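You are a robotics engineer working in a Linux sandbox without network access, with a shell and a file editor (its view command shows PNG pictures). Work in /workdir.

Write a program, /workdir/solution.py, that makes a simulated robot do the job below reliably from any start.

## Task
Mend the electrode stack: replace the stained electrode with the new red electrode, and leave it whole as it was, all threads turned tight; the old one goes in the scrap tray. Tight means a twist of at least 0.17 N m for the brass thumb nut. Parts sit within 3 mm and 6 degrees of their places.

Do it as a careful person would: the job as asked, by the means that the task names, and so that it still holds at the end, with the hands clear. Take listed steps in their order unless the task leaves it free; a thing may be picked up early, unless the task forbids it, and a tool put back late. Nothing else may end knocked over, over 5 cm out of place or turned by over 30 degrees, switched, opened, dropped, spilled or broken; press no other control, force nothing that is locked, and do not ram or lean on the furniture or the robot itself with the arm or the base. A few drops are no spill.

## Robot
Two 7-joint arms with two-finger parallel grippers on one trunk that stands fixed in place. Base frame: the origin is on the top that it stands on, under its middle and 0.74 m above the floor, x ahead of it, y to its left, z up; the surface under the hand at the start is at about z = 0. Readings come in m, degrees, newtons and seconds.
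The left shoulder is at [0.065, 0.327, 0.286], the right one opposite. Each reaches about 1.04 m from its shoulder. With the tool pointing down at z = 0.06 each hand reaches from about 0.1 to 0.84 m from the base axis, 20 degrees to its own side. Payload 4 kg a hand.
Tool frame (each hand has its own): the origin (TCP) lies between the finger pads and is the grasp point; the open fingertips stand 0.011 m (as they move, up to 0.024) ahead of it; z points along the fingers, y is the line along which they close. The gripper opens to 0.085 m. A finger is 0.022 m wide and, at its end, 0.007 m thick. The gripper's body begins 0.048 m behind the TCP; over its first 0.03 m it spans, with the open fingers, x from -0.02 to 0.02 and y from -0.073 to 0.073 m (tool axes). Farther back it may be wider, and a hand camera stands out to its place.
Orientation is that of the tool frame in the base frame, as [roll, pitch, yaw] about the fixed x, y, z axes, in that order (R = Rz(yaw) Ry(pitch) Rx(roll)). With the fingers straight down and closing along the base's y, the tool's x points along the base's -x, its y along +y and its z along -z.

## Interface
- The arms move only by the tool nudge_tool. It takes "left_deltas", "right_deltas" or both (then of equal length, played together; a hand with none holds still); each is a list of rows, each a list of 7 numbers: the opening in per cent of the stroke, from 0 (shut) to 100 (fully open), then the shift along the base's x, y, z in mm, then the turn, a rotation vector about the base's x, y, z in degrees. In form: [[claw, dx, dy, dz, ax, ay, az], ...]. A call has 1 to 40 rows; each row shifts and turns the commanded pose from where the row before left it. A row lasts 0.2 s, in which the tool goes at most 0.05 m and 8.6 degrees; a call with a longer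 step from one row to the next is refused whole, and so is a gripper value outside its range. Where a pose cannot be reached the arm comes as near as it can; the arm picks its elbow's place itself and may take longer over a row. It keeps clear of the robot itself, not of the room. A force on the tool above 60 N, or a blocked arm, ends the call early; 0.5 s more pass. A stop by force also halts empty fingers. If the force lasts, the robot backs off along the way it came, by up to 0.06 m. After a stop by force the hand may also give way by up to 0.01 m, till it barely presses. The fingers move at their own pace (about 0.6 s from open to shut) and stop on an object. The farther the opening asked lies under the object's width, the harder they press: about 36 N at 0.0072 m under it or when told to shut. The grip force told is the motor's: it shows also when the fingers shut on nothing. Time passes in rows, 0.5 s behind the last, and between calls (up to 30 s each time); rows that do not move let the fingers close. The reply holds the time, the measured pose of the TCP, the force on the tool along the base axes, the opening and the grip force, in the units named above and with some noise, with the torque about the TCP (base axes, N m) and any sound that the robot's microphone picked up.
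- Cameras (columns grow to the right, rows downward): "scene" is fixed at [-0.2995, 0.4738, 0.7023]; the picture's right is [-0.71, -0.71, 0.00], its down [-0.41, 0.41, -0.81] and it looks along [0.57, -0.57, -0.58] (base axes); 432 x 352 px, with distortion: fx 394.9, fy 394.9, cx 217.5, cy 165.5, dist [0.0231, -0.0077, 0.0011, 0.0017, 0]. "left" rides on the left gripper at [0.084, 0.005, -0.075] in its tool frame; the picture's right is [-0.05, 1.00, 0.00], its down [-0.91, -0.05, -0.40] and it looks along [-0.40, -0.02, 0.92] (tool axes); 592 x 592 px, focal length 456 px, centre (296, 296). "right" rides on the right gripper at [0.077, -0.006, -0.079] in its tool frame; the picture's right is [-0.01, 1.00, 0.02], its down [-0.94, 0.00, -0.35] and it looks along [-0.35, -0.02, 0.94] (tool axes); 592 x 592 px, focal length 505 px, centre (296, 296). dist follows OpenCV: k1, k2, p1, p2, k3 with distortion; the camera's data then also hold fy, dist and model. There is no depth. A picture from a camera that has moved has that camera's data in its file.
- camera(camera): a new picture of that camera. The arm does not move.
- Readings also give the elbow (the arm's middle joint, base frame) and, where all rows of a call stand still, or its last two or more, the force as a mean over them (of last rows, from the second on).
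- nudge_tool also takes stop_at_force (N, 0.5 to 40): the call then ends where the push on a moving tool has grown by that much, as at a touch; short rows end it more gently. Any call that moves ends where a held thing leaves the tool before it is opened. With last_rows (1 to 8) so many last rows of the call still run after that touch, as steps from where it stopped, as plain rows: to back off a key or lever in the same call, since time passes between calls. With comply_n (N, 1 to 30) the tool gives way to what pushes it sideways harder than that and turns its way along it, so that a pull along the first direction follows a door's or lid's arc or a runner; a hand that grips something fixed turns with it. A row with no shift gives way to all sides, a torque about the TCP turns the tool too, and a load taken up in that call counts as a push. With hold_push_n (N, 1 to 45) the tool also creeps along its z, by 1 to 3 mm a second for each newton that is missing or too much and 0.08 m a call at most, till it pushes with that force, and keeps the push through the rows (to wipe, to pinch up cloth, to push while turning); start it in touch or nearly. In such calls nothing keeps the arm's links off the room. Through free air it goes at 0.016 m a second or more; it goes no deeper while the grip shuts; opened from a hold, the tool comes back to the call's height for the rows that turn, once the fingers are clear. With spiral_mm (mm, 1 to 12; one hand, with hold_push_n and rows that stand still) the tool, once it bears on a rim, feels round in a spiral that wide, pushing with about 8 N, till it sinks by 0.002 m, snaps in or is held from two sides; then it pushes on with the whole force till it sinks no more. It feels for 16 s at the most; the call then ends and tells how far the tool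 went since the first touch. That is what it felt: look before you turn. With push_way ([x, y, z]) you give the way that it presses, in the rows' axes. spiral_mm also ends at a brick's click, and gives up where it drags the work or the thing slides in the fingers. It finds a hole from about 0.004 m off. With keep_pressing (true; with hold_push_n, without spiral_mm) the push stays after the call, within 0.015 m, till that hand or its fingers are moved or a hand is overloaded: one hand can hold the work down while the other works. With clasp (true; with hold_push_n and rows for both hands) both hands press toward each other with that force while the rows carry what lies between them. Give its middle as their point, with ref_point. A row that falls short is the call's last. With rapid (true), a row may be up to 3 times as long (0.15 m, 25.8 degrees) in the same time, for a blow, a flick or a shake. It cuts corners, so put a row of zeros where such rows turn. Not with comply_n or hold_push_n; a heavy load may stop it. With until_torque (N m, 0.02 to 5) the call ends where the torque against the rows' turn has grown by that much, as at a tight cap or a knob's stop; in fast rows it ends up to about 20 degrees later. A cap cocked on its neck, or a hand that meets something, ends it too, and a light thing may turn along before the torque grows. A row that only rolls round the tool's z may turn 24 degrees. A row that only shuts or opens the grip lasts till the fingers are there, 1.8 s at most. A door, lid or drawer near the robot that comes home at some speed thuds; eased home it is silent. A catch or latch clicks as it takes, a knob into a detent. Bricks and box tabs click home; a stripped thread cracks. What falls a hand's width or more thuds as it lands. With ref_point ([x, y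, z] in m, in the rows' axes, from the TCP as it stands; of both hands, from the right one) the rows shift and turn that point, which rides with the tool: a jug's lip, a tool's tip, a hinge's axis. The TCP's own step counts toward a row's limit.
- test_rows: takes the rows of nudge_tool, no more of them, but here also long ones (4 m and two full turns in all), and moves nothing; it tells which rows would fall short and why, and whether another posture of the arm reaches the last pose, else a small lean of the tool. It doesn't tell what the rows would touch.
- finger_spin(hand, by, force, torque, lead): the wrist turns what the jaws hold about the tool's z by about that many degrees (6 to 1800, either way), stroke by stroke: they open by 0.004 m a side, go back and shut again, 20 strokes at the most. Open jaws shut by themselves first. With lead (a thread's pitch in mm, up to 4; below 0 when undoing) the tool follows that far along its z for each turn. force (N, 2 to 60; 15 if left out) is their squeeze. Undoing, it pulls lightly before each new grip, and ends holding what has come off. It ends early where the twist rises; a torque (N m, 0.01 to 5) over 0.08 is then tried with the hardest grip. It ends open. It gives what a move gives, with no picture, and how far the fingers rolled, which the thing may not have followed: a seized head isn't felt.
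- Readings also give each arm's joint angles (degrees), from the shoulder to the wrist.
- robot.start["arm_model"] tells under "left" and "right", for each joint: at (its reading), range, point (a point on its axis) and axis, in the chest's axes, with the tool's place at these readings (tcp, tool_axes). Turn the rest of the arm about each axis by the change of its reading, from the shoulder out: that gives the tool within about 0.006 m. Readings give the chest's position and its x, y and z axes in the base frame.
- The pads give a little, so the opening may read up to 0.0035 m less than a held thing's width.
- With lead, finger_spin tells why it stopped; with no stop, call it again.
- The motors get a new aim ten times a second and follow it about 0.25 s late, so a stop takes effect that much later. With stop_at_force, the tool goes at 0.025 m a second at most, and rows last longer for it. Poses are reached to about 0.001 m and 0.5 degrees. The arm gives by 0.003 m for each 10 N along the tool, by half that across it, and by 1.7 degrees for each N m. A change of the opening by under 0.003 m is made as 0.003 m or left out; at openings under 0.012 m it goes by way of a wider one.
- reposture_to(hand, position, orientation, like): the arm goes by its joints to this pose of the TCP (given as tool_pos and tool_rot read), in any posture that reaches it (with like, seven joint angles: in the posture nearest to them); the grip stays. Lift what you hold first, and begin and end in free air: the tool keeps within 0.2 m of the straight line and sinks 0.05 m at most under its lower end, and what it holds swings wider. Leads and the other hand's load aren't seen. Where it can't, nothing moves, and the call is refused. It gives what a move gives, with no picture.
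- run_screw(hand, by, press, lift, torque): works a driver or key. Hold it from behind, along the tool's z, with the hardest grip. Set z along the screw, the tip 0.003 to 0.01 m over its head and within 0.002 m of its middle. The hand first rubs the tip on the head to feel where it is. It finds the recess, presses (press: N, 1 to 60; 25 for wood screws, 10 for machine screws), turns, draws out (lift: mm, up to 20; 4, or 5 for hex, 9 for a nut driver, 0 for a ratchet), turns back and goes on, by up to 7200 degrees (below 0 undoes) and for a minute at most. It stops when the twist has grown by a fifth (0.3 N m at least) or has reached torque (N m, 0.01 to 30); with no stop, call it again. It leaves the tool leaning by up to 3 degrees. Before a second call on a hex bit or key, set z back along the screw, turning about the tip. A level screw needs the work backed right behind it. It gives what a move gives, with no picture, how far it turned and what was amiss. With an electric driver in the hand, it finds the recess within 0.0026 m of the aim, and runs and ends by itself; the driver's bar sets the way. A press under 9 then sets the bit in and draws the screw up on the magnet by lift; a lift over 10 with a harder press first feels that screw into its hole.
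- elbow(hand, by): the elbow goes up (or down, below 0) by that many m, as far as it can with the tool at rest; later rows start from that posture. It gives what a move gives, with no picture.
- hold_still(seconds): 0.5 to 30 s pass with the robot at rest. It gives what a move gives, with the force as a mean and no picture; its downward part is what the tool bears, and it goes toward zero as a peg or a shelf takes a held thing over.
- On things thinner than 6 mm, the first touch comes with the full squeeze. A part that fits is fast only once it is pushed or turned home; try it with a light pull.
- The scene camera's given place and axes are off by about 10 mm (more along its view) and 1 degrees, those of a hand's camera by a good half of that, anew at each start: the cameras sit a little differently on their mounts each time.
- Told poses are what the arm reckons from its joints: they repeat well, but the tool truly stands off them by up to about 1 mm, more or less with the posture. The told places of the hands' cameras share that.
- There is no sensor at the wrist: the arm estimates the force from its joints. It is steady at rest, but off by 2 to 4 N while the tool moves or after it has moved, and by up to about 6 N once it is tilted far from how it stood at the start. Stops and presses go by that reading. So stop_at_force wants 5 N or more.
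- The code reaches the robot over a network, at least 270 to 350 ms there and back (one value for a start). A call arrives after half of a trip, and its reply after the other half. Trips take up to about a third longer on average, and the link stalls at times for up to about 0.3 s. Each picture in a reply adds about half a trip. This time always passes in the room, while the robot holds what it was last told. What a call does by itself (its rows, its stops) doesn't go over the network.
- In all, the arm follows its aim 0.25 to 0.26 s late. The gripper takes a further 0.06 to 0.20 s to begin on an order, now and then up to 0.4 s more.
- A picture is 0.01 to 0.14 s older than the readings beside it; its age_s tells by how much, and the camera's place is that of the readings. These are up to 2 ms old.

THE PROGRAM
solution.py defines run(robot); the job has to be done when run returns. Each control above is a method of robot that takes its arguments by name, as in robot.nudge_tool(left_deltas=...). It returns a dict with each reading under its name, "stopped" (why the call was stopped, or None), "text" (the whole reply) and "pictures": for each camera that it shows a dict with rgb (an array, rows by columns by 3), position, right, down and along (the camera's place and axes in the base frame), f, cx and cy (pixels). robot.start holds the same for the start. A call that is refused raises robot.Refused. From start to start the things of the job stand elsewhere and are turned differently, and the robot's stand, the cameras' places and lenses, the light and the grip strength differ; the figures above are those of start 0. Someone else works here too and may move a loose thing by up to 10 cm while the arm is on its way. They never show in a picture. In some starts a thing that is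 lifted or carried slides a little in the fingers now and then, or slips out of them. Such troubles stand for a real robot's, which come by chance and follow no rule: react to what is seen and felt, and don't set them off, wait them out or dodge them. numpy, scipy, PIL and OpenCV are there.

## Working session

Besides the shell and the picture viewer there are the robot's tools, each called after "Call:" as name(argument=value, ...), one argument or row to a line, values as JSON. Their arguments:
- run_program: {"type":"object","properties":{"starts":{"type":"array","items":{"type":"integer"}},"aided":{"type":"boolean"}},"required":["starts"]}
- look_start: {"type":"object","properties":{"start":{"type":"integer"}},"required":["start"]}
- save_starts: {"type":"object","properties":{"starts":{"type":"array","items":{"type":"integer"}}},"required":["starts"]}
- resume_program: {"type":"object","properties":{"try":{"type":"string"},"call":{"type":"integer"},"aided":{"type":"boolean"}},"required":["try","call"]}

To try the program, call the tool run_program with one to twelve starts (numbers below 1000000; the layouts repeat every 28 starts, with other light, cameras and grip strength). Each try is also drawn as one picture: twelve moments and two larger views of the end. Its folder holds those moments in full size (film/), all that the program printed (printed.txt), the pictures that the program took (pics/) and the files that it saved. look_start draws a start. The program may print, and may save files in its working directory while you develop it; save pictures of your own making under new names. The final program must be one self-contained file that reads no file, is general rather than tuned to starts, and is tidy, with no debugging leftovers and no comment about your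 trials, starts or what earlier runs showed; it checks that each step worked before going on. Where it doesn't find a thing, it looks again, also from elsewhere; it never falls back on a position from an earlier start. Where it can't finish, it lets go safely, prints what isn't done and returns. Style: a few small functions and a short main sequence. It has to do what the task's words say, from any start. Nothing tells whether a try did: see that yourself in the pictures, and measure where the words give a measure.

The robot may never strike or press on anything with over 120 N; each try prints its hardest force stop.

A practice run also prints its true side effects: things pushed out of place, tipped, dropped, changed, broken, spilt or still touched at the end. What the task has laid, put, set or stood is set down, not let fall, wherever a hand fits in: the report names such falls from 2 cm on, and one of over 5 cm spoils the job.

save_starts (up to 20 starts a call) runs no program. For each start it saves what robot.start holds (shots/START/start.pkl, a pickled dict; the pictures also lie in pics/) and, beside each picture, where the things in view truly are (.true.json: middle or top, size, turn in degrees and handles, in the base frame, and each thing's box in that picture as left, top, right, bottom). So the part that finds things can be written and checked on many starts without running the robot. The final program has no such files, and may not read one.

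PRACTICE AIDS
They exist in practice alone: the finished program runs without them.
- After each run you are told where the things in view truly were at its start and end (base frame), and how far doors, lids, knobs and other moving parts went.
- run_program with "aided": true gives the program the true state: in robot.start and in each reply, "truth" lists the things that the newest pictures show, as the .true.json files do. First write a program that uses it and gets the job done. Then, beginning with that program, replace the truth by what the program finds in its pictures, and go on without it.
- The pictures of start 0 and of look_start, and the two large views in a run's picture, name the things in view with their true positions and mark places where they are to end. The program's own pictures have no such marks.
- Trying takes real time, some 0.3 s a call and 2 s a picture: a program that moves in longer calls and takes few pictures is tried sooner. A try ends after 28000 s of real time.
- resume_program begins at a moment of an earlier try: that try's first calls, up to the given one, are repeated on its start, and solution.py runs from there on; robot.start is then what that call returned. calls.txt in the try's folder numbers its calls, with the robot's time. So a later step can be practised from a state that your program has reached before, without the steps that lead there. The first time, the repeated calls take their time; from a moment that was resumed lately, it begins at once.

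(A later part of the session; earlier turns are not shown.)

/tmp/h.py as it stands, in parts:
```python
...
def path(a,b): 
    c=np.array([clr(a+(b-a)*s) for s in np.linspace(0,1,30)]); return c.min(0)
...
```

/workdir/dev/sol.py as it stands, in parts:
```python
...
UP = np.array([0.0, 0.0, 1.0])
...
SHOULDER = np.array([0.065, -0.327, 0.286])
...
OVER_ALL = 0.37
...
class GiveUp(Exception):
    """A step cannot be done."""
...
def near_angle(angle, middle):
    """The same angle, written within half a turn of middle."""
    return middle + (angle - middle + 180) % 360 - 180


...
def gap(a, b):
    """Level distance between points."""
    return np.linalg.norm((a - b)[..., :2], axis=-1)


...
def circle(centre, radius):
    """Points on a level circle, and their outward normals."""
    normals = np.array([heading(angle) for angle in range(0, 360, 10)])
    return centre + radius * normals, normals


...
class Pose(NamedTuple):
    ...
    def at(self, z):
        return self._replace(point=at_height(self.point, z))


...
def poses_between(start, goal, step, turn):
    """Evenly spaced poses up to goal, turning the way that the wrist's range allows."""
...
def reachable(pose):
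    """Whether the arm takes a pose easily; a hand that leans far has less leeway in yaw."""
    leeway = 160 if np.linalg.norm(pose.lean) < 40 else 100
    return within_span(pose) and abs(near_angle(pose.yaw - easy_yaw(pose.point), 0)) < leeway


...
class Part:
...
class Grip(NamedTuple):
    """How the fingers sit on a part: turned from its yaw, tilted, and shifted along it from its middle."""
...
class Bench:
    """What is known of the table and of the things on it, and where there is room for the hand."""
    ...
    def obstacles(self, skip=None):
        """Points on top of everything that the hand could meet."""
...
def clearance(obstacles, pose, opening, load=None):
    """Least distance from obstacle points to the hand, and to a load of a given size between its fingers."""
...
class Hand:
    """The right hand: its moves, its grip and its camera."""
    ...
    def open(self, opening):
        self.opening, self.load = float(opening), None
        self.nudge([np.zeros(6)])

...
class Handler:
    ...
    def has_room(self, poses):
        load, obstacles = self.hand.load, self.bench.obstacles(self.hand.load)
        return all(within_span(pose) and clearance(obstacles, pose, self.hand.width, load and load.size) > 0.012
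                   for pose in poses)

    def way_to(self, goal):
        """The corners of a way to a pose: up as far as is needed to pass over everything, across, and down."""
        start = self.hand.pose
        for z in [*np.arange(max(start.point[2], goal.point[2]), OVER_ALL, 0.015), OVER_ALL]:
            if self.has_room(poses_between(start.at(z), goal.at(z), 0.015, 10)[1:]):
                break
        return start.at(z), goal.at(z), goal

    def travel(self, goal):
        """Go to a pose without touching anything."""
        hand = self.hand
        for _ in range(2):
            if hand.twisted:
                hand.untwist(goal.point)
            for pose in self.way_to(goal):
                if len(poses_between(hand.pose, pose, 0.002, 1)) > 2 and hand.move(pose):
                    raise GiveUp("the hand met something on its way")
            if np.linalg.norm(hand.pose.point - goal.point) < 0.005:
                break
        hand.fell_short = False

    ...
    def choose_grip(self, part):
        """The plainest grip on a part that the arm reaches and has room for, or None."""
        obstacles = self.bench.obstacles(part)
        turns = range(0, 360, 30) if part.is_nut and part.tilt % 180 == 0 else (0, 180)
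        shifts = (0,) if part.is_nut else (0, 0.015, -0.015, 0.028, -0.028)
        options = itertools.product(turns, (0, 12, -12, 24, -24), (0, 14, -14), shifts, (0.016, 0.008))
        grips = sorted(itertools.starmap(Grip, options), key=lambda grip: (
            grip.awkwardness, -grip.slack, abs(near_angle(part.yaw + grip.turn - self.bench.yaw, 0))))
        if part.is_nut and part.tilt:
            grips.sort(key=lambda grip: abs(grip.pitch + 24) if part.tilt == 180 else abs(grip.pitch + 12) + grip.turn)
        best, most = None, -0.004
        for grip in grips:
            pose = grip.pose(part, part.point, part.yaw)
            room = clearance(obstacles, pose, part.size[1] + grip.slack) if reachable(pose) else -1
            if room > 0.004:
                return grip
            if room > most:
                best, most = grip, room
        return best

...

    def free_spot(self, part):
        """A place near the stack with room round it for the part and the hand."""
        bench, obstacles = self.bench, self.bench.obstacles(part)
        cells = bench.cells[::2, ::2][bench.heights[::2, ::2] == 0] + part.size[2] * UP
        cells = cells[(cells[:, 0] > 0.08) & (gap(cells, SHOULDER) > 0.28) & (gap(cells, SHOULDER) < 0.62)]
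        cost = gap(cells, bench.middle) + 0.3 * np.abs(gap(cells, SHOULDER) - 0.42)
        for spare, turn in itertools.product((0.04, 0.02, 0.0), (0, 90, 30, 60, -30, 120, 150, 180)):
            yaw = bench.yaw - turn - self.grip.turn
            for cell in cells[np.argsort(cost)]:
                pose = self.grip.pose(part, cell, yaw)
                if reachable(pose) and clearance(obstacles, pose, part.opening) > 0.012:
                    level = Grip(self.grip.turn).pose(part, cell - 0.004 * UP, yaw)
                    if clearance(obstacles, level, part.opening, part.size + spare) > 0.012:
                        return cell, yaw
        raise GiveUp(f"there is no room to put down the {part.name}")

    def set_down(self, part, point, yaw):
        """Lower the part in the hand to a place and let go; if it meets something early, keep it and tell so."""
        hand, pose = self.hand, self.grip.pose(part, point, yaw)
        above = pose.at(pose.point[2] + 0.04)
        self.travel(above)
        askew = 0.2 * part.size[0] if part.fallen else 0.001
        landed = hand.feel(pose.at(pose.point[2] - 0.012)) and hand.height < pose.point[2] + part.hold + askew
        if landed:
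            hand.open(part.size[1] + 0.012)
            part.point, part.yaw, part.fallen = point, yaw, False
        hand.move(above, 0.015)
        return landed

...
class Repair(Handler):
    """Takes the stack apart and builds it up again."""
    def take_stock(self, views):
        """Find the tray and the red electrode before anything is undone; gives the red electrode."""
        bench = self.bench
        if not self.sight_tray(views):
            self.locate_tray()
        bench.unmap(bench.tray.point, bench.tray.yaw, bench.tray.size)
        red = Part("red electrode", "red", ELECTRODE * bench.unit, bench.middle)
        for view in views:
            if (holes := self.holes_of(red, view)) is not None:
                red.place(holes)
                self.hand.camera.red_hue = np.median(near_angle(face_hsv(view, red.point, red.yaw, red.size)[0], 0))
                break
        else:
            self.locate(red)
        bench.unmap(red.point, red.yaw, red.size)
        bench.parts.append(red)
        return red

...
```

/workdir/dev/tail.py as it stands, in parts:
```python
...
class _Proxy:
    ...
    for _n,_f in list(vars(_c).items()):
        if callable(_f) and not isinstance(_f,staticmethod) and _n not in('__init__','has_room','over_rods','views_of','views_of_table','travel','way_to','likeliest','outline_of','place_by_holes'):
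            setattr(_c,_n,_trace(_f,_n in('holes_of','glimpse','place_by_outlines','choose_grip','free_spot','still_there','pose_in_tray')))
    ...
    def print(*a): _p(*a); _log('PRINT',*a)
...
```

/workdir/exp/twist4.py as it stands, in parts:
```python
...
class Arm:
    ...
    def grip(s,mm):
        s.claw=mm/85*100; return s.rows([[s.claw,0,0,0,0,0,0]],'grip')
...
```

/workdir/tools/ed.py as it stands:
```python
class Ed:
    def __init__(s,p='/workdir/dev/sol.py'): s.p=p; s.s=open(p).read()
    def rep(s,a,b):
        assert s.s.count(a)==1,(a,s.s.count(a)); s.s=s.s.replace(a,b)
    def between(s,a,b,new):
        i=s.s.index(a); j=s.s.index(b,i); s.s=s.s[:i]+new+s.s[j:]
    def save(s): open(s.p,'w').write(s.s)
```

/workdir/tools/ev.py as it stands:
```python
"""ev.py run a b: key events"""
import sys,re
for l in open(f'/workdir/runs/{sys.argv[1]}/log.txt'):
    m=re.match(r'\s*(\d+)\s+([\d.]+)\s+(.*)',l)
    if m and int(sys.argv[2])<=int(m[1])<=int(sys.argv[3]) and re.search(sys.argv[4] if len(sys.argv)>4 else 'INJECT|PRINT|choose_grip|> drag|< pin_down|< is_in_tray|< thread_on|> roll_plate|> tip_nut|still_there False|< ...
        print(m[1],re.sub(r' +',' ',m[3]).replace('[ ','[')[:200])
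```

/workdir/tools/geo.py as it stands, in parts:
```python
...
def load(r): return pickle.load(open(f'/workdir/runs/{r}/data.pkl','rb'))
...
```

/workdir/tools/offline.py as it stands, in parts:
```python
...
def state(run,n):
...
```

Call:
run_program(
  starts=[113,124,125,126,127,128,129,130,131,132],
)

```text
start 113: the program ran to its end; ended at 1450 s after 448 calls; force stops 0; side effects: none; picture: runs/049_start113/film.png
truly, at the start (base frame, m): white electrode middle [0.265, -0.195, 0.016], turned -92.0 degrees; green electrode middle [0.265, -0.195, 0.032], turned -92.0 degrees; red electrode middle [0.248, 0.021, 0.002], turned 15.0 degrees; yellow electrode middle [0.265, -0.195, 0.061], turned -92.0 degrees; purple electrode middle [0.265, -0.195, 0.076], turned -92.0 degrees; blue electrode middle [0.265, -0.195, 0.091], turned -92.0 degrees; clamp bar middle [0.265, -0.195, 0.104], turned -92.0 degrees; brass thumb nut middle [0.267, -0.159, 0.117], turned -92.0 degrees; brass thumb nut middle [0.264, -0.23, 0.118], turned -43.0 degrees; stained electrode middle [0.265, -0.195, 0.047], turned -92.0 degrees; scrap tray inside top [0.255, -0.401, -0.002], turned -120.0 degrees; leaflet middle [0.507, -0.223, 0.127], turned -102.0 degrees; scrap tray middle [0.255, -0.401, 0.006], turned -120.0 degrees
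truly, at the end (base frame, m): white electrode middle [0.265, -0.195, 0.016], turned -92.0 degrees; green electrode middle [0.266, -0.195, 0.032], turned -92.0 degrees; red electrode middle [0.266, -0.194, 0.047], turned 88.0 degrees; yellow electrode middle [0.266, -0.195, 0.061], turned -92.0 degrees; purple electrode middle [0.266, -0.194, 0.076], turned -91.0 degrees; blue electrode middle [0.266, -0.195, 0.091], turned -92.0 degrees; clamp bar middle [0.266, -0.194, 0.104], turned -91.0 degrees; brass thumb nut middle [0.267, -0.159, 0.117], turned -12.0 degrees; brass thumb nut middle [0.264, -0.23, 0.117], turned 161.0 degrees; stained electrode middle [0.256, -0.402, 0.005], turned -120.0 degrees; scrap tray inside top [0.255, -0.401, -0.002], turned -120.0 degrees; leaflet middle [0.507, -0.223, 0.127], turned -102.0 degrees; scrap tray middle [0.255, -0.401, 0.006], turned -120.0 degrees
calls 448 sim 1450.3 cpu 10

start 124: the program ran to its end; ended at 1398 s after 422 calls; force stops 0; side effects: none; picture: runs/049_start124/film.png
truly, at the start (base frame, m): white electrode middle [0.328, 0.025, 0.019], turned -98.0 degrees; green electrode middle [0.328, 0.025, 0.035], turned -98.0 degrees; red electrode middle [0.211, 0.166, 0.004], turned -58.0 degrees; yellow electrode middle [0.328, 0.025, 0.067], turned -98.0 degrees; purple electrode middle [0.328, 0.025, 0.082], turned -98.0 degrees; blue electrode middle [0.328, 0.025, 0.098], turned -98.0 degrees; clamp bar middle [0.328, 0.025, 0.112], turned -98.0 degrees; brass thumb nut middle [0.333, 0.062, 0.125], turned -98.0 degrees; brass thumb nut middle [0.322, -0.011, 0.126], turned -124.0 degrees; stained electrode middle [0.328, 0.025, 0.051], turned -98.0 degrees;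 scrap tray inside top [0.308, -0.134, 0.0], turned -108.0 degrees; leaflet middle [0.573, 0.007, 0.129], turned -82.0 degrees; scrap tray middle [0.308, -0.134, 0.009], turned -108.0 degrees; service case middle [0.588, 0.446, 0.03], turned -113.0 degrees
truly, at the end (base frame, m): white electrode middle [0.328, 0.025, 0.019], turned -98.0 degrees; green electrode middle [0.327, 0.025, 0.035], turned -98.0 degrees; red electrode middle [0.327, 0.026, 0.051], turned -98.0 degrees; yellow electrode middle [0.327, 0.025, 0.067], turned -98.0 degrees; purple electrode middle [0.328, 0.025, 0.082], turned -98.0 degrees; blue electrode middle [0.328, 0.025, 0.098], turned -98.0 degrees; clamp bar middle [0.327, 0.025, 0.111], turned -98.0 degrees; brass thumb nut middle [0.333, 0.062, 0.125], turned 119.0 degrees; brass thumb nut middle [0.322, -0.011, 0.125], turned 176.0 degrees; stained electrode middle [0.307, -0.135, 0.008], turned -109.0 degrees; scrap tray inside top [0.308, -0.134, 0.0], turned -108.0 degrees; scrap tray middle [0.308, -0.134, 0.009], turned -108.0 degrees; leaflet middle [0.573, 0.007, 0.129], turned -82.0 degrees
calls 422 sim 1398.0 cpu 10

start 125: the program ran to its end; ended at 1406 s after 464 calls; force stops 0; side effects: none; picture: runs/049_start125/film.png
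truly, at the start (base frame, m): white electrode middle [0.296, 0.03, 0.022], turned -78.0 degrees; green electrode middle [0.296, 0.03, 0.038], turned -78.0 degrees; red electrode middle [0.177, 0.194, 0.007], turned 176.0 degrees; yellow electrode middle [0.296, 0.03, 0.069], turned -78.0 degrees; purple electrode middle [0.296, 0.03, 0.085], turned -78.0 degrees; blue electrode middle [0.296, 0.03, 0.101], turned -78.0 degrees; clamp bar middle [0.296, 0.03, 0.114], turned -78.0 degrees; brass thumb nut middle [0.288, 0.066, 0.128], turned -144.0 degrees; brass thumb nut middle [0.303, -0.007, 0.128], turned 152.0 degrees; stained electrode middle [0.296, 0.03, 0.054], turned -78.0 degrees; scrap tray inside top [0.2, -0.186, 0.003], turned -57.0 degrees; leaflet middle [0.436, 0.192, 0.132], turned -79.0 degrees; service case middle [0.379, 0.526, 0.033], turned -73.0 degrees; spares case middle [0.53, -0.386, 0.025], turned -99.0 degrees; scrap tray middle [0.2, -0.186, 0.011], turned -57.0 degrees
truly, at the end (base frame, m): white electrode middle [0.296, 0.03, 0.022], turned -78.0 degrees; green electrode middle [0.296, 0.03, 0.038], turned -78.0 degrees; red electrode middle [0.296, 0.03, 0.054], turned 101.0 degrees; yellow electrode middle [0.296, 0.029, 0.069], turned -78.0 degrees; purple electrode middle [0.296, 0.029, 0.085], turned -78.0 degrees; blue electrode middle [0.296, 0.03, 0.101], turned -78.0 degrees; clamp bar middle [0.296, 0.03, 0.114], turned -78.0 degrees; brass thumb nut middle [0.288, 0.066, 0.127], turned -175.0 degrees; brass thumb nut middle [0.303, -0.007, 0.128], turned 143.0 degrees; stained electrode middle [0.2, -0.187, 0.011], turned -54.0 degrees; scrap tray inside top [0.2, -0.186, 0.003], turned -57.0 degrees; leaflet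 middle [0.436, 0.192, 0.132], turned -79.0 degrees; scrap tray middle [0.2, -0.186, 0.011], turned -57.0 degrees
the yellow electrode slipped out of the fingers
calls 464 sim 1405.8 cpu 11

start 126: the program ran to its end; ended at 1343 s after 432 calls; force stops 0; side effects: none; picture: runs/049_start126/film.png
truly, at the start (base frame, m): white electrode middle [0.171, 0.033, 0.019], turned -56.0 degrees; green electrode middle [0.171, 0.033, 0.036], turned -56.0 degrees; red electrode middle [0.108, -0.012, 0.004], turned 123.0 degrees; yellow electrode middle [0.171, 0.033, 0.067], turned -56.0 degrees; purple electrode middle [0.171, 0.033, 0.082], turned -56.0 degrees; blue electrode middle [0.171, 0.033, 0.098], turned -56.0 degrees; clamp bar middle [0.171, 0.033, 0.111], turned -56.0 degrees; brass thumb nut middle [0.15, 0.064, 0.125], turned -130.0 degrees; brass thumb nut middle [0.191, 0.003, 0.125], turned -41.0 degrees; stained electrode middle [0.171, 0.033, 0.051], turned -56.0 degrees; scrap tray inside top [0.181, -0.157, 0.001], turned -60.0 degrees; leaflet middle [0.353, 0.148, 0.129], turned -43.0 degrees; scrap tray middle [0.181, -0.157, 0.009], turned -60.0 degrees; spares case middle [0.567, -0.219, 0.024], turned -44.0 degrees
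truly, at the end (base frame, m): white electrode middle [0.171, 0.033, 0.019], turned -56.0 degrees; green electrode middle [0.17, 0.033, 0.035], turned -56.0 degrees; red electrode middle [0.171, 0.033, 0.051], turned -56.0 degrees; yellow electrode middle [0.171, 0.033, 0.066], turned -56.0 degrees; purple electrode middle [0.171, 0.033, 0.082], turned -56.0 degrees; blue electrode middle [0.171, 0.034, 0.097], turned -56.0 degrees; clamp bar middle [0.171, 0.033, 0.111], turned -56.0 degrees; brass thumb nut middle [0.15, 0.064, 0.124], turned 135.0 degrees; brass thumb nut middle [0.191, 0.003, 0.124], turned 79.0 degrees; stained electrode middle [0.177, -0.159, 0.008], turned -59.0 degrees; scrap tray inside top [0.18, -0.157, 0.001], turned -60.0 degrees; leaflet middle [0.353, 0.148, 0.129], turned -43.0 degrees; scrap tray middle [0.18, -0.157, 0.009], turned -60.0 degrees
calls 432 sim 1342.4 cpu 11

start 127: the program ran to its end; ended at 801 s after 234 calls; force stops 0; side effects: none; picture: runs/049_start127/film.png
truly, at the start (base frame, m): white electrode middle [0.234, -0.054, 0.018], turned -95.0 degrees; green electrode middle [0.234, -0.054, 0.036], turned -95.0 degrees; red electrode middle [0.053, 0.123, 0.002], turned 136.0 degrees; yellow electrode middle [0.234, -0.054, 0.07], turned -95.0 degrees; purple electrode middle [0.234, -0.054, 0.087], turned -95.0 degrees; blue electrode middle [0.234, -0.054, 0.103], turned -95.0 degrees; clamp bar middle [0.234, -0.054, 0.118], turned -95.0 degrees; brass thumb nut middle [0.237, -0.014, 0.132], turned -95.0 degrees; brass thumb nut middle [0.23, -0.094, 0.134], turned 169.0 degrees; stained electrode middle [0.234, -0.054, 0.053], turned -95.0 degrees; leaflet middle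 [0.439, -0.094, 0.127], turned -81.0 degrees; spares case middle [0.339, -0.529, 0.021], turned -110.0 degrees
truly, at the end (base frame, m): white electrode middle [0.234, -0.054, 0.018], turned -95.0 degrees; green electrode middle [0.234, -0.054, 0.036], turned -95.0 degrees; red electrode middle [0.051, 0.085, 0.002], turned 136.0 degrees; yellow electrode middle [0.373, 0.196, 0.002], turned -95.0 degrees; purple electrode middle [0.101, 0.18, 0.002], turned 145.0 degrees; blue electrode middle [0.294, 0.196, 0.002], turned -95.0 degrees; clamp bar middle [0.213, 0.164, 0.0], turned -95.0 degrees; brass thumb nut middle [0.228, 0.066, 0.002], turned 167.0 degrees; brass thumb nut middle [0.149, 0.068, 0.002], turned 134.0 degrees; stained electrode middle [0.065, -0.171, 0.007], turned 125.0 degrees; scrap tray inside top [0.059, -0.173, -0.002], turned -81.0 degrees; scrap tray middle [0.059, -0.173, 0.007], turned -81.0 degrees
the thumb nut slipped out of the fingers
the clamp bar slipped out of the fingers
Stopped: there is no room to put down the red electrode. Not done: stack rebuilt with the red electrode; both nuts tight.
calls 234 sim 800.9 cpu 23

start 128: the program ran to its end; ended at 1612 s after 504 calls; force stops 0; side effects: none; picture: runs/049_start128/film.png
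truly, at the start (base frame, m): white electrode middle [0.318, 0.014, 0.019], turned -104.0 degrees; green electrode middle [0.318, 0.014, 0.036], turned -104.0 degrees; red electrode middle [0.101, 0.107, 0.003], turned -141.0 degrees; yellow electrode middle [0.318, 0.014, 0.07], turned -104.0 degrees; purple electrode middle [0.318, 0.014, 0.086], turned -104.0 degrees; blue electrode middle [0.318, 0.014, 0.103], turned -104.0 degrees; clamp bar middle [0.318, 0.014, 0.118], turned -104.0 degrees; brass thumb nut middle [0.328, 0.052, 0.132], turned -92.0 degrees; brass thumb nut middle [0.309, -0.025, 0.134], turned -30.0 degrees; stained electrode middle [0.318, 0.014, 0.053], turned -104.0 degrees; scrap tray inside top [0.149, -0.047, -0.001], turned -86.0 degrees; leaflet middle [0.521, 0.083, 0.127], turned -101.0 degrees; service case middle [0.6, 0.438, 0.03], turned -104.0 degrees; spares case middle [0.377, -0.451, 0.018], turned -72.0 degrees
truly, at the end (base frame, m): white electrode middle [0.318, 0.014, 0.018], turned -104.0 degrees; green electrode middle [0.318, 0.014, 0.036], turned -104.0 degrees; red electrode middle [0.319, 0.014, 0.052], turned -104.0 degrees; yellow electrode middle [0.318, 0.014, 0.069], turned -105.0 degrees; purple electrode middle [0.318, 0.013, 0.086], turned -103.0 degrees; blue electrode middle [0.319, 0.013, 0.102], turned -104.0 degrees; clamp bar middle [0.318, 0.013, 0.117], turned -104.0 degrees; brass thumb nut middle [0.328, 0.052, 0.131], turned -56.0 degrees; brass thumb nut middle [0.309, -0.025, 0.131], turned -49.0 degrees; stained electrode middle [0.15, -0.047, 0.007], turned -67.0 degrees; scrap tray inside top [0.149, -0.047, -0.001], turned -86.0 degrees; leaflet middle [0.521, 0.083, 0.127],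 turned -101.0 degrees; scrap tray middle [0.149, -0.047, 0.008], turned -86.0 degrees
the clamp bar slipped out of the fingers
calls 504 sim 1612.2 cpu 13

start 129: the program ran to its end; ended at 1373 s after 423 calls; force stops 0; side effects: none; picture: runs/049_start129/film.png
truly, at the start (base frame, m): white electrode middle [0.252, 0.009, 0.014], turned -95.0 degrees; green electrode middle [0.252, 0.009, 0.031], turned -95.0 degrees; red electrode middle [0.279, 0.146, -0.001], turned 101.0 degrees; yellow electrode middle [0.252, 0.009, 0.062], turned -95.0 degrees; purple electrode middle [0.252, 0.009, 0.078], turned -95.0 degrees; blue electrode middle [0.252, 0.009, 0.093], turned -95.0 degrees; clamp bar middle [0.252, 0.009, 0.107], turned -95.0 degrees; brass thumb nut middle [0.256, 0.046, 0.121], turned -60.0 degrees; brass thumb nut middle [0.249, -0.028, 0.122], turned 132.0 degrees; stained electrode middle [0.252, 0.009, 0.046], turned -95.0 degrees; scrap tray inside top [0.139, -0.153, -0.005], turned -134.0 degrees; leaflet middle [0.483, -0.056, 0.124], turned -97.0 degrees; service case middle [0.472, 0.435, 0.025], turned -84.0 degrees; spares case middle [0.379, -0.435, 0.077], turned -86.0 degrees
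truly, at the end (base frame, m): white electrode middle [0.252, 0.009, 0.014], turned -95.0 degrees; green electrode middle [0.252, 0.009, 0.03], turned -95.0 degrees; red electrode middle [0.252, 0.009, 0.046], turned 84.0 degrees; yellow electrode middle [0.252, 0.009, 0.061], turned -95.0 degrees; purple electrode middle [0.252, 0.01, 0.077], turned -95.0 degrees; blue electrode middle [0.252, 0.009, 0.093], turned -95.0 degrees; clamp bar middle [0.252, 0.009, 0.106], turned -95.0 degrees; brass thumb nut middle [0.256, 0.046, 0.12], turned 42.0 degrees; brass thumb nut middle [0.249, -0.028, 0.119], turned -172.0 degrees; stained electrode middle [0.14, -0.153, 0.003], turned -134.0 degrees; scrap tray inside top [0.139, -0.153, -0.005], turned -134.0 degrees; leaflet middle [0.483, -0.056, 0.124], turned -97.0 degrees; scrap tray middle [0.139, -0.153, 0.004], turned -134.0 degrees
calls 423 sim 1373.1 cpu 10

start 130: the program ran to its end; ended at 1477 s after 442 calls; force stops 0; side effects: none; picture: runs/049_start130/film.png
truly, at the start (base frame, m): white electrode middle [0.3, 0.052, 0.018], turned -97.0 degrees; green electrode middle [0.3, 0.052, 0.035], turned -97.0 degrees; yellow electrode middle [0.3, 0.052, 0.066], turned -97.0 degrees; purple electrode middle [0.3, 0.052, 0.082], turned -97.0 degrees; blue electrode middle [0.3, 0.052, 0.098], turned -97.0 degrees; clamp bar middle [0.3, 0.052, 0.112], turned -97.0 degrees; brass thumb nut middle [0.305, 0.09, 0.125], turned -97.0 degrees; brass thumb nut middle [0.295, 0.015, 0.127], turned -67.0 degrees; stained electrode middle [0.3, 0.052, 0.051], turned -97.0 degrees; scrap tray inside top [0.22, -0.094, -0.001], turned -174.0 degrees; leaflet middle [0.546, -0.039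, 0.128], turned -83.0 degrees; scrap tray middle [0.22, -0.094, 0.007], turned -174.0 degrees; spares case middle [0.46, -0.417, 0.019], turned -96.0 degrees; service case middle [0.53, 0.465, 0.031], turned -95.0 degrees
truly, at the end (base frame, m): white electrode middle [0.3, 0.052, 0.018], turned -97.0 degrees; green electrode middle [0.3, 0.052, 0.035], turned -97.0 degrees; red electrode middle [0.3, 0.052, 0.051], turned -97.0 degrees; yellow electrode middle [0.3, 0.052, 0.066], turned 83.0 degrees; purple electrode middle [0.3, 0.052, 0.082], turned -97.0 degrees; blue electrode middle [0.3, 0.052, 0.098], turned -97.0 degrees; clamp bar middle [0.3, 0.052, 0.112], turned -97.0 degrees; brass thumb nut middle [0.305, 0.09, 0.125], turned 36.0 degrees; brass thumb nut middle [0.295, 0.015, 0.125], turned 144.0 degrees; stained electrode middle [0.22, -0.095, 0.007], turned -174.0 degrees; scrap tray inside top [0.221, -0.094, -0.001], turned -174.0 degrees; scrap tray middle [0.221, -0.094, 0.007], turned -174.0 degrees; leaflet middle [0.546, -0.039, 0.128], turned -83.0 degrees
calls 442 sim 1476.9 cpu 11

start 131: the program ran to its end; ended at 1583 s after 441 calls; force stops 0; side effects: none; picture: runs/049_start131/film.png
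truly, at the start (base frame, m): white electrode middle [0.294, -0.076, 0.019], turned -98.0 degrees; green electrode middle [0.294, -0.076, 0.036], turned -98.0 degrees; red electrode middle [0.182, 0.145, 0.005], turned -108.0 degrees; yellow electrode middle [0.294, -0.076, 0.066], turned -98.0 degrees; purple electrode middle [0.294, -0.076, 0.082], turned -98.0 degrees; blue electrode middle [0.294, -0.076, 0.097], turned -98.0 degrees; clamp bar middle [0.294, -0.076, 0.111], turned -98.0 degrees; brass thumb nut middle [0.299, -0.04, 0.125], turned -93.0 degrees; brass thumb nut middle [0.288, -0.112, 0.124], turned -98.0 degrees; stained electrode middle [0.294, -0.076, 0.051], turned -98.0 degrees; scrap tray inside top [0.153, -0.16, 0.001], turned -84.0 degrees; leaflet middle [0.47, -0.042, 0.13], turned -100.0 degrees; scrap tray middle [0.153, -0.16, 0.009], turned -84.0 degrees; spares case middle [0.366, -0.55, 0.021], turned -59.0 degrees
truly, at the end (base frame, m): white electrode middle [0.294, -0.076, 0.019], turned -98.0 degrees; green electrode middle [0.294, -0.076, 0.035], turned -98.0 degrees; red electrode middle [0.294, -0.076, 0.051], turned -98.0 degrees; yellow electrode middle [0.294, -0.076, 0.066], turned -98.0 degrees; purple electrode middle [0.293, -0.077, 0.081], turned -98.0 degrees; blue electrode middle [0.294, -0.076, 0.097], turned -98.0 degrees; clamp bar middle [0.294, -0.076, 0.11], turned -98.0 degrees; brass thumb nut middle [0.299, -0.04, 0.123], turned -66.0 degrees; brass thumb nut middle [0.288, -0.112, 0.123], turned -101.0 degrees; stained electrode middle [0.151, -0.158, 0.009], turned -84.0 degrees; scrap tray inside top [0.153, -0.159, 0.001], turned -84.0 degrees; leaflet middle [0.47, -0.042, 0.13], turned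 -100.0 degrees; scrap tray middle [0.153, -0.159, 0.009], turned -84.0 degrees
calls 441 sim 1582.8 cpu 11

start 132: the program ran to its end; ended at 1503 s after 458 calls; force stops 0; side effects: none; picture: runs/049_start132/film.png
truly, at the start (base frame, m): white electrode middle [0.322, 0.066, 0.016], turned -85.0 degrees; green electrode middle [0.322, 0.066, 0.034], turned -85.0 degrees; red electrode middle [0.434, 0.068, 0.001], turned -93.0 degrees; yellow electrode middle [0.322, 0.066, 0.068], turned -85.0 degrees; purple electrode middle [0.322, 0.066, 0.085], turned -85.0 degrees; blue electrode middle [0.322, 0.066, 0.102], turned -85.0 degrees; clamp bar middle [0.322, 0.066, 0.116], turned -85.0 degrees; brass thumb nut middle [0.318, 0.106, 0.132], turned -56.0 degrees; brass thumb nut middle [0.325, 0.026, 0.132], turned 28.0 degrees; stained electrode middle [0.322, 0.066, 0.051], turned -85.0 degrees; scrap tray inside top [0.171, -0.115, -0.004], turned -50.0 degrees; leaflet middle [0.594, 0.025, 0.125], turned -80.0 degrees; scrap tray middle [0.171, -0.115, 0.005], turned -50.0 degrees; service case middle [0.448, 0.512, 0.03], turned -113.0 degrees
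truly, at the end (base frame, m): white electrode middle [0.322, 0.066, 0.016], turned -85.0 degrees; green electrode middle [0.322, 0.066, 0.034], turned -85.0 degrees; red electrode middle [0.322, 0.066, 0.051], turned -86.0 degrees; yellow electrode middle [0.322, 0.066, 0.067], turned -85.0 degrees; purple electrode middle [0.322, 0.065, 0.084], turned -85.0 degrees; blue electrode middle [0.322, 0.067, 0.101], turned -85.0 degrees; clamp bar middle [0.321, 0.066, 0.116], turned -85.0 degrees; brass thumb nut middle [0.318, 0.106, 0.13], turned 134.0 degrees; brass thumb nut middle [0.325, 0.026, 0.13], turned 63.0 degrees; stained electrode middle [0.17, -0.115, 0.005], turned -51.0 degrees; scrap tray inside top [0.171, -0.115, -0.004], turned -50.0 degrees; leaflet middle [0.594, 0.025, 0.125], turned -80.0 degrees; scrap tray middle [0.171, -0.115, 0.005], turned -50.0 degrees
calls 458 sim 1503.3 cpu 11
```

```bash
cd /workdir; python tools/ev.py 049_start127 0 900 'PRINT|choose_grip|> drag|< pin_down|free_spot|set_down False|still_there False|< pick False'; echo; python tools/ev.py 049_start130 0 900 'PRINT|choose_grip|> drag|< pin_down|free_spot|set_down False|still_there False|< pick False'; cat tools/offline.py
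```

```text
68 < free_spot [[0.228 0.068 0.0093] -94.6540]
72 PRINT the thumb nut slipped out of the fingers
85 < pin_down True <thumb nut [0.2267 0.0662 0.0084] 440.0 fallen>
111 < free_spot [[0.148 0.068 0.0093] -94.6540]
128 PRINT the clamp bar slipped out of the fingers
136 < free_spot [[0.212 0.164 0.0063] -94.6540]
151 < free_spot [[0.292 0.196 0.0102] -94.6540]
166 < free_spot [[0.1 0.18 0.0102] -214.6540]
181 < free_spot [[0.372 0.196 0.0102] -94.6540]
214 < pin_down True <stained electrode [0.0645 -0.1706 0.0144] 125.4>
222 < pin_down True <red electrode [0.0623 0.0726 0.0103] -43.4>
222 < choose_grip G(0, -24, 0, -0.028, 0.008)
230 ! free_spot GiveUp('there is no room to put down the red electrode')
230 PRINT Stopped: there is no room to put down the red electrode. Not done: stack rebuilt with the red electrode; both nuts tight.
230 ! free_spot GiveUp('there is no room to put down the red electrode')
234 PRINT calls 234 sim 800.9 cpu 23

69 < free_spot [[0.34 -0.076 0.0094] -97.5333]
92 < free_spot [[0.34 0.164 0.0094] -97.5333]
107 < free_spot [[0.132 0.132 0.0066] -97.5333]
123 < free_spot [[0.212 0.196 0.0103] -97.5333]
138 < free_spot [[0.356 -0.172 0.0103] -97.5333]
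153 < free_spot [[0.324 0.228 0.0103] -187.5333]
184 < pin_down True <stained electrode [0.2203 -0.0946 0.0154] -173.9>
192 < pin_down True <red electrode [0.1885 0.0637 0.0114] 74.4>
192 < choose_grip G(180, 0, 0, 0, 0.016)
217 < pin_down True <yellow electrode [0.3238 0.2282 0.0117] 172.0>
217 < choose_grip G(180, 0, 0, 0, 0.016)
241 < pin_down True <purple electrode [0.3566 -0.1715 0.0113] -97.7>
241 < choose_grip G(0, 0, 0, 0, 0.016)
267 < pin_down True <blue electrode [0.2119 0.1962 0.0117] -97.5>
267 < choose_grip G(0, 0, 0, 0, 0.016)
292 < pin_down True <clamp bar [0.1322 0.1317 0.0072] -97.2>
292 < choose_grip G(0, 0, 0, 0, 0.016)
316 < pin_down True <thumb nut [0.3398 -0.0766 0.0106] 100.0>
316 < choose_grip G(150, 0, 0, 0, 0.016)
323 < still_there False
324 < pick False
329 < pin_down True <thumb nut [0.3132 -0.1462 0.0097] 95.0>
329 < choose_grip G(210, 0, 0, 0, 0.016)
377 < pin_down True <thumb nut [0.3404 0.1645 0.0107] 445.0>
377 < choose_grip G(180, 0, 0, 0, 0.016)
442 PRINT calls 442 sim 1476.9 cpu 11
"""state(run,N): replay N recorded calls offline through solution.py; gives (module, repair)"""
import sys,os,importlib
sys.path.insert(0,'/workdir')
def state(run,n):
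    os.makedirs('/tmp/off',exist_ok=True); os.chdir('/tmp/off')
    for f in ('log.txt','replies.pkl'):
        if os.path.exists(f): os.remove(f)
    import solution as S; importlib.reload(S)
    S.REPLAY=(run,n); S._record=lambda r:None
    class End(BaseException): pass
    def hook(*a): raise End()
    S.HOOK=hook
    class R:
        start=None
        class Refused(Exception): pass
        def __getattr__(s,n): return None
    keep=[]; init=S.Handler.__init__
    def i(s,*a): init(s,*a); keep.append(s)
    S.Handler.__init__=i
    try: S._run(S._Proxy(R()))
    except End: pass
    os.chdir('/workdir')
    return S,keep[0]
```

View /workdir/runs/049_start127/film.png

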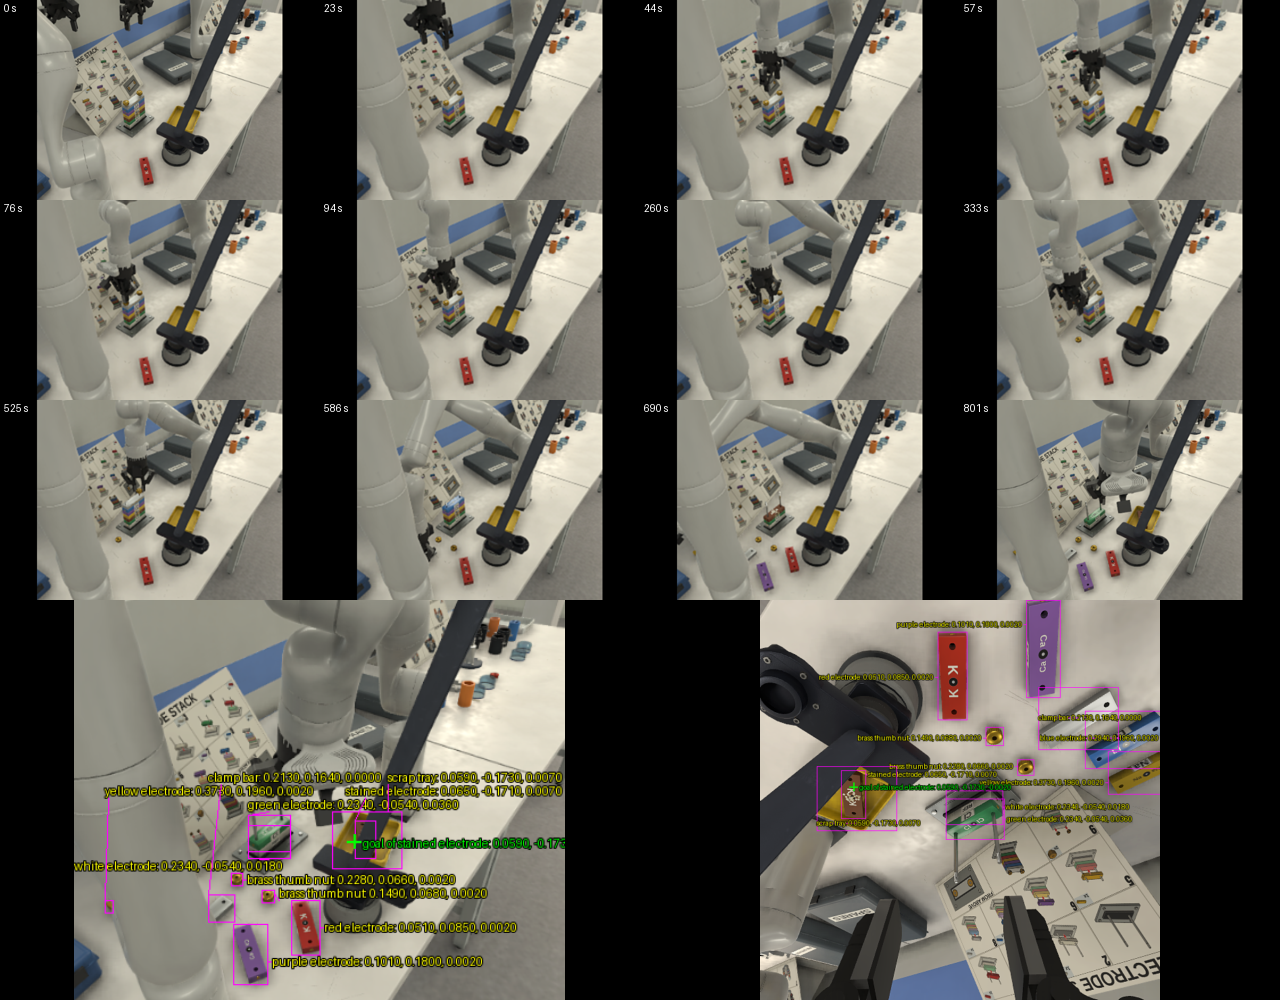

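```bash
cd /workdir && cat > tools/showmap.py <<'E'
import numpy as np,cv2
def draw(S,b,k=5):
    h=b.heights; im=np.where(h==0,255,np.clip(200-h*650,0,200)).astype(np.uint8)[::-1,::-1]
    im=cv2.cvtColor(cv2.resize(im,None,fx=k,fy=k,interpolation=cv2.INTER_NEAREST),cv2.COLOR_GRAY2BGR)
    top=b.cells[-1,-1]
    px=lambda p:(int(((top[1]-p[1])/b.CELL+.5)*k),int(((top[0]-p[0])/b.CELL+.5)*k))
    hh=b.heights; b.heights=hh*0
    for p in b.obstacles(): cv2.circle(im,px(p),1,(0,0,255),-1)
    b.heights=hh
    for r in (.28,.62): cv2.circle(im,px(S.SHOULDER),int(r/b.CELL*k),(255,128,0),1)
    return im
E
python - <<'E'
import sys; sys.path.insert(0,'/workdir/tools')
from offline import state
from showmap import draw
import cv2,numpy as np
ims=[]
for run,n in(('049_start127',229),('049_start126',200),('049_start130',190),('049_start113',200)):
    S,r=state(run,n); ims.append(draw(S,r.bench)[150:620,50:620])
cv2.imwrite('/workdir/out/map.png',np.vstack([np.hstack(ims[:2]),np.hstack(ims[2:])]))
E
```

```text
the thumb nut slipped out of the fingers
the clamp bar slipped out of the fingers
```

View /workdir/out/map.png

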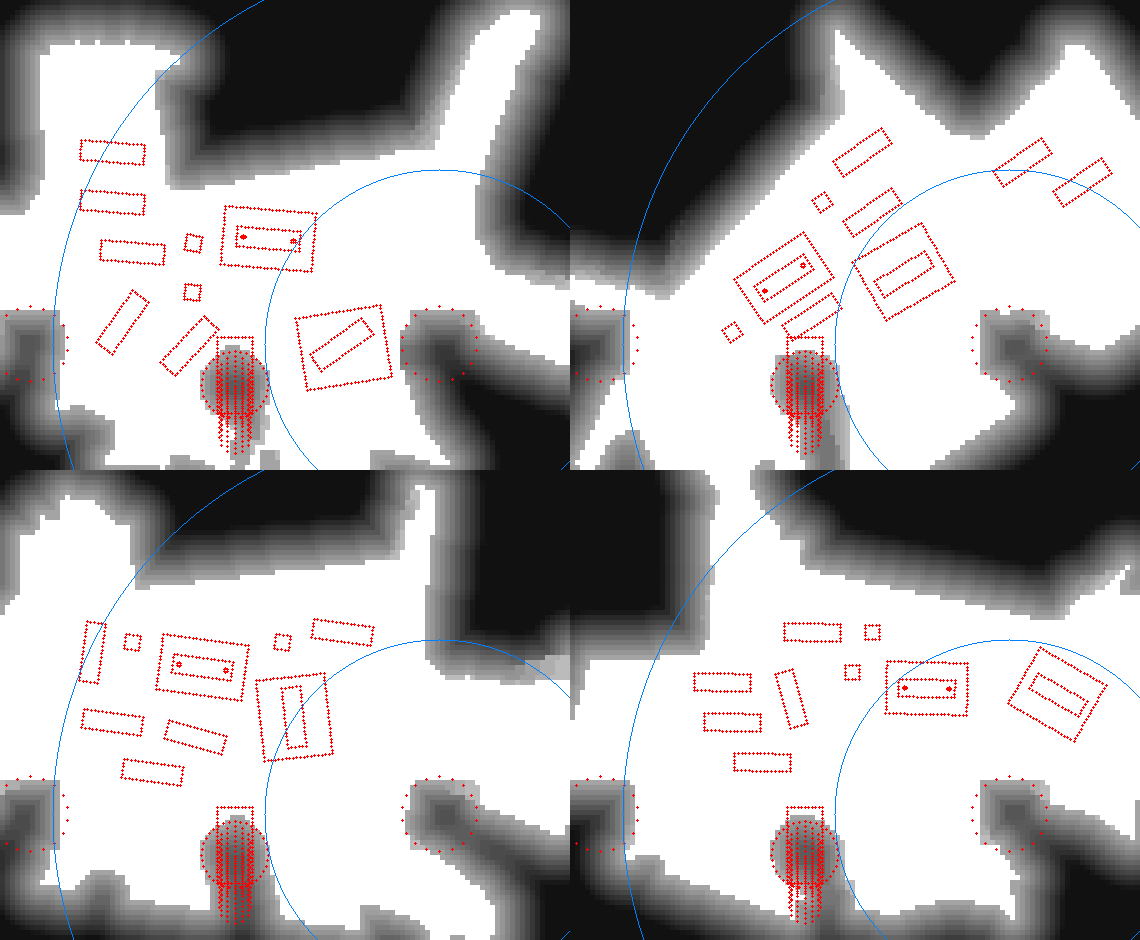

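```bash
cd /workdir && python - <<'E'
import sys,pickle,glob,os; sys.path.insert(0,'/workdir/tools')
from offline import state
import re
out={}
for d in sorted(glob.glob('/workdir/runs/04[1459]_start*')):
    run=os.path.basename(d); lay=int(run.split('start')[1])%28
    m=[l for l in open(d+'/log.txt') if '> remove_nut' in l]
    try: S,r=state(run,int(m[0].split()[0]))
    except Exception as e: print(run,repr(e)); continue
    b=r.bench
    out[run]=dict(lay=lay,b={k:v for k,v in vars(b).items() if k not in('parts','tray')},parts=[vars(p) for p in b.parts],reply={k:v for k,v in r.hand.reply.items() if k!='pictures'})
pickle.dump(out,open('/workdir/out/benches.pkl','wb')); print(sorted({v['lay'] for v in out.values()}))
E
python - <<'E'
import sys; sys.path.insert(0,'/workdir/tools')
from ed import Ed
e=Ed()
e.between('    def way_to(self, goal):','    def travel(self','''    def passing_height(self, goal):
        """The least height at which the hand gets over everything on its way to a pose, or None."""
        start = self.hand.pose
        for z in [*np.arange(max(start.point[2], goal.point[2]), OVER_ALL, 0.015), OVER_ALL]:
            if self.has_room(poses_between(start.at(z), goal.at(z), 0.015, 10)[1:]):
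                return z
        return None

''')
e.rep('''        """Go to a pose without touching anything."""''','''        """Go to a pose without touching anything: up, across and down."""''')
e.rep('''            for pose in self.way_to(goal):
''','''            z = self.passing_height(goal) or OVER_ALL
            for pose in (hand.pose.at(z), goal.at(z), goal):
''')
e.between('    def free_spot(self, part):','    def set_down(self','''    def fits(self, part, point, yaw, spare, obstacles):
        """Whether the part in the hand can be brought to a place, and picked up there with a plain grip."""
        pose, plain = self.grip.pose(part, point, yaw), Grip(self.grip.turn).pose(part, point - 0.004 * UP, yaw)
        return (reachable(pose) and reachable(plain) and clearance(obstacles, pose, part.opening) > 0.012
                and clearance(obstacles, plain, part.opening, part.size + spare) > 0.012
                and self.passing_height(pose) is not None)

    def free_spot(self, part):
        """A roomy place for the part near the stack; on a full table, a tighter or remoter one."""
        bench, obstacles = self.bench, self.bench.obstacles(part)
        cells = bench.cells[::2, ::2][bench.heights[::2, ::2] == 0] + part.size[2] * UP
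        cells = cells[np.argsort(gap(cells, bench.middle) + 0.3 * np.abs(gap(cells, SHOULDER) - 0.42))]
        for spare, stretch in ((0.04, 0.17), (0.02, 0.17), (0.0, 0.22)):
            handy = cells[(cells[:, 0] > 0.08) & (np.abs(gap(cells, SHOULDER) - 0.45) < stretch)]
            for turn, cell in itertools.product((0, 90, 30, 60, -30, 120, 150, 180, -60, -90), handy):
                yaw = bench.yaw - turn - self.grip.turn
                if self.fits(part, cell, yaw, spare, obstacles):
                    return cell, yaw
        raise GiveUp(f"there is no room to put down the {part.name}")

''')
e.rep('''        grips = sorted(itertools.starmap(Grip, options), key=lambda grip: (
            grip.awkwardness, -grip.slack, abs(near_angle(part.yaw + grip.turn - self.bench.yaw, 0))))
''','''        plain_turn = self.bench.yaw - part.yaw if part.is_nut else 0
        grips = sorted(itertools.starmap(Grip, options), key=lambda grip: (
            grip.awkwardness, -grip.slack, abs(near_angle(grip.turn - plain_turn, 0))))
''')
e.rep('''ELECTRODE * bench.unit, bench.middle)
''','''ELECTRODE * bench.unit, bench.middle, bench.yaw)
''')
e.save()
t=open('/workdir/dev/tail.py').read().replace("'way_to',","'passing_height','fits',"); open('/workdir/dev/tail.py','w').write(t)
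E
cat > tools/room.py <<'E'
import sys,pickle,time; sys.path[:0]=['/workdir/dev','/workdir/tools']
import numpy as np, sol as S
from multiprocessing import Pool
B=pickle.load(open('/workdir/out/benches.pkl','rb'))
def make(run):
    d=B[run]; b=S.Bench.__new__(S.Bench); b.__dict__.update(d['b']); b.parts=[S.Part(**p) for p in d['parts']]; b.tray=b.parts[0]
    class R: start=dict(d['reply'],right_gripper_width=.029,right_tool_pos=list(b.middle+[0,0,.04]))
    return S.Repair(S.Hand(R),b)
def one(run):
    r=make(run); b=r.bench; t=time.time(); res=[]
    def park(p,g):
        r.grip=g; r.hand.load=p
        try: return r.free_spot(p)
        except S.GiveUp: return None
    for c,s in [('brass',S.NUT)]*2+[('grey',S.CLAMP_BAR)]+[('blue',S.ELECTRODE)]*3:
        p=S.Part('x',c,s*b.unit); p.point,p.yaw=park(p,S.Grip()); b.parts.append(p); res.append('%.2f'%S.gap(p.point,S.SHOULDER))
    res.append('|')
    for g in (S.Grip(0,-24,0,-.028),S.Grip(0,24,0,.028),S.Grip(180,-12,0,-.015)):
        x=park(S.Part('x','red',S.ELECTRODE*b.unit),g); res.append('%.2f'%S.gap(x[0],S.SHOULDER) if x else 'NONE')
    n=0
    while n<5:
        p=S.Part('x','red',S.ELECTRODE*b.unit); x=park(p,S.Grip())
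        if not x: break
        p.point,p.yaw=x; b.parts.append(p); n+=1
    return '%s %2d %s more %d  %.0fs'%(run,B[run]['lay'],' '.join(res),n,time.time()-t)
if __name__=='__main__':
    with Pool(4) as P: print('\n'.join(P.map(one,sorted(B,key=lambda k:B[k]['lay']))))
E
OMP_NUM_THREADS=1 timeout 550 python tools/room.py
```

```text
[0, 1, 2, 3, 4, 5, 6, 7, 8, 9, 10, 11, 12, 13, 14, 15, 16, 17, 18, 19, 20, 21, 22, 23, 24]
Still running in the background as job /tmp/bash_jobs.1000/2be0a1c3b2ff (pid 10392).
```

```bash
cd /workdir && sleep 20; nproc; cat /tmp/bash_jobs.1000/2be0a1c3b2ff/stdout /tmp/bash_jobs.1000/2be0a1c3b2ff/stderr; cat /tmp/bash_jobs.1000/2be0a1c3b2ff/rc; grep -n "def fits" -A 20 dev/sol.py
```

```text
2
[0, 1, 2, 3, 4, 5, 6, 7, 8, 9, 10, 11, 12, 13, 14, 15, 16, 17, 18, 19, 20, 21, 22, 23, 24]
124
1030:    def fits(self, part, point, yaw, spare, obstacles):
1031-        """Whether the part in the hand can be brought to a place, and picked up there with a plain grip."""
1032-        pose, plain = self.grip.pose(part, point, yaw), Grip(self.grip.turn).pose(part, point - 0.004 * UP, yaw)
1033-        return (reachable(pose) and reachable(plain) and clearance(obstacles, pose, part.opening) > 0.012
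1034-                and clearance(obstacles, plain, part.opening, part.size + spare) > 0.012
1035-                and self.passing_height(pose) is not None)
1036-
1037-    def free_spot(self, part):
1038-        """A roomy place for the part near the stack; on a full table, a tighter or remoter one."""
1039-        bench, obstacles = self.bench, self.bench.obstacles(part)
1040-        cells = bench.cells[::2, ::2][bench.heights[::2, ::2] == 0] + part.size[2] * UP
1041-        cells = cells[np.argsort(gap(cells, bench.middle) + 0.3 * np.abs(gap(cells, SHOULDER) - 0.42))]
1042-        for spare, stretch in ((0.04, 0.17), (0.02, 0.17), (0.0, 0.22)):
1043-            handy = cells[(cells[:, 0] > 0.08) & (np.abs(gap(cells, SHOULDER) - 0.45) < stretch)]
1044-            for turn, cell in itertools.product((0, 90, 30, 60, -30, 120, 150, 180, -60, -90), handy):
1045-                yaw = bench.yaw - turn - self.grip.turn
1046-                if self.fits(part, cell, yaw, spare, obstacles):
1047-                    return cell, yaw
1048-        raise GiveUp(f"there is no room to put down the {part.name}")
1049-
1050-    def set_down(self, part, point, yaw):
```

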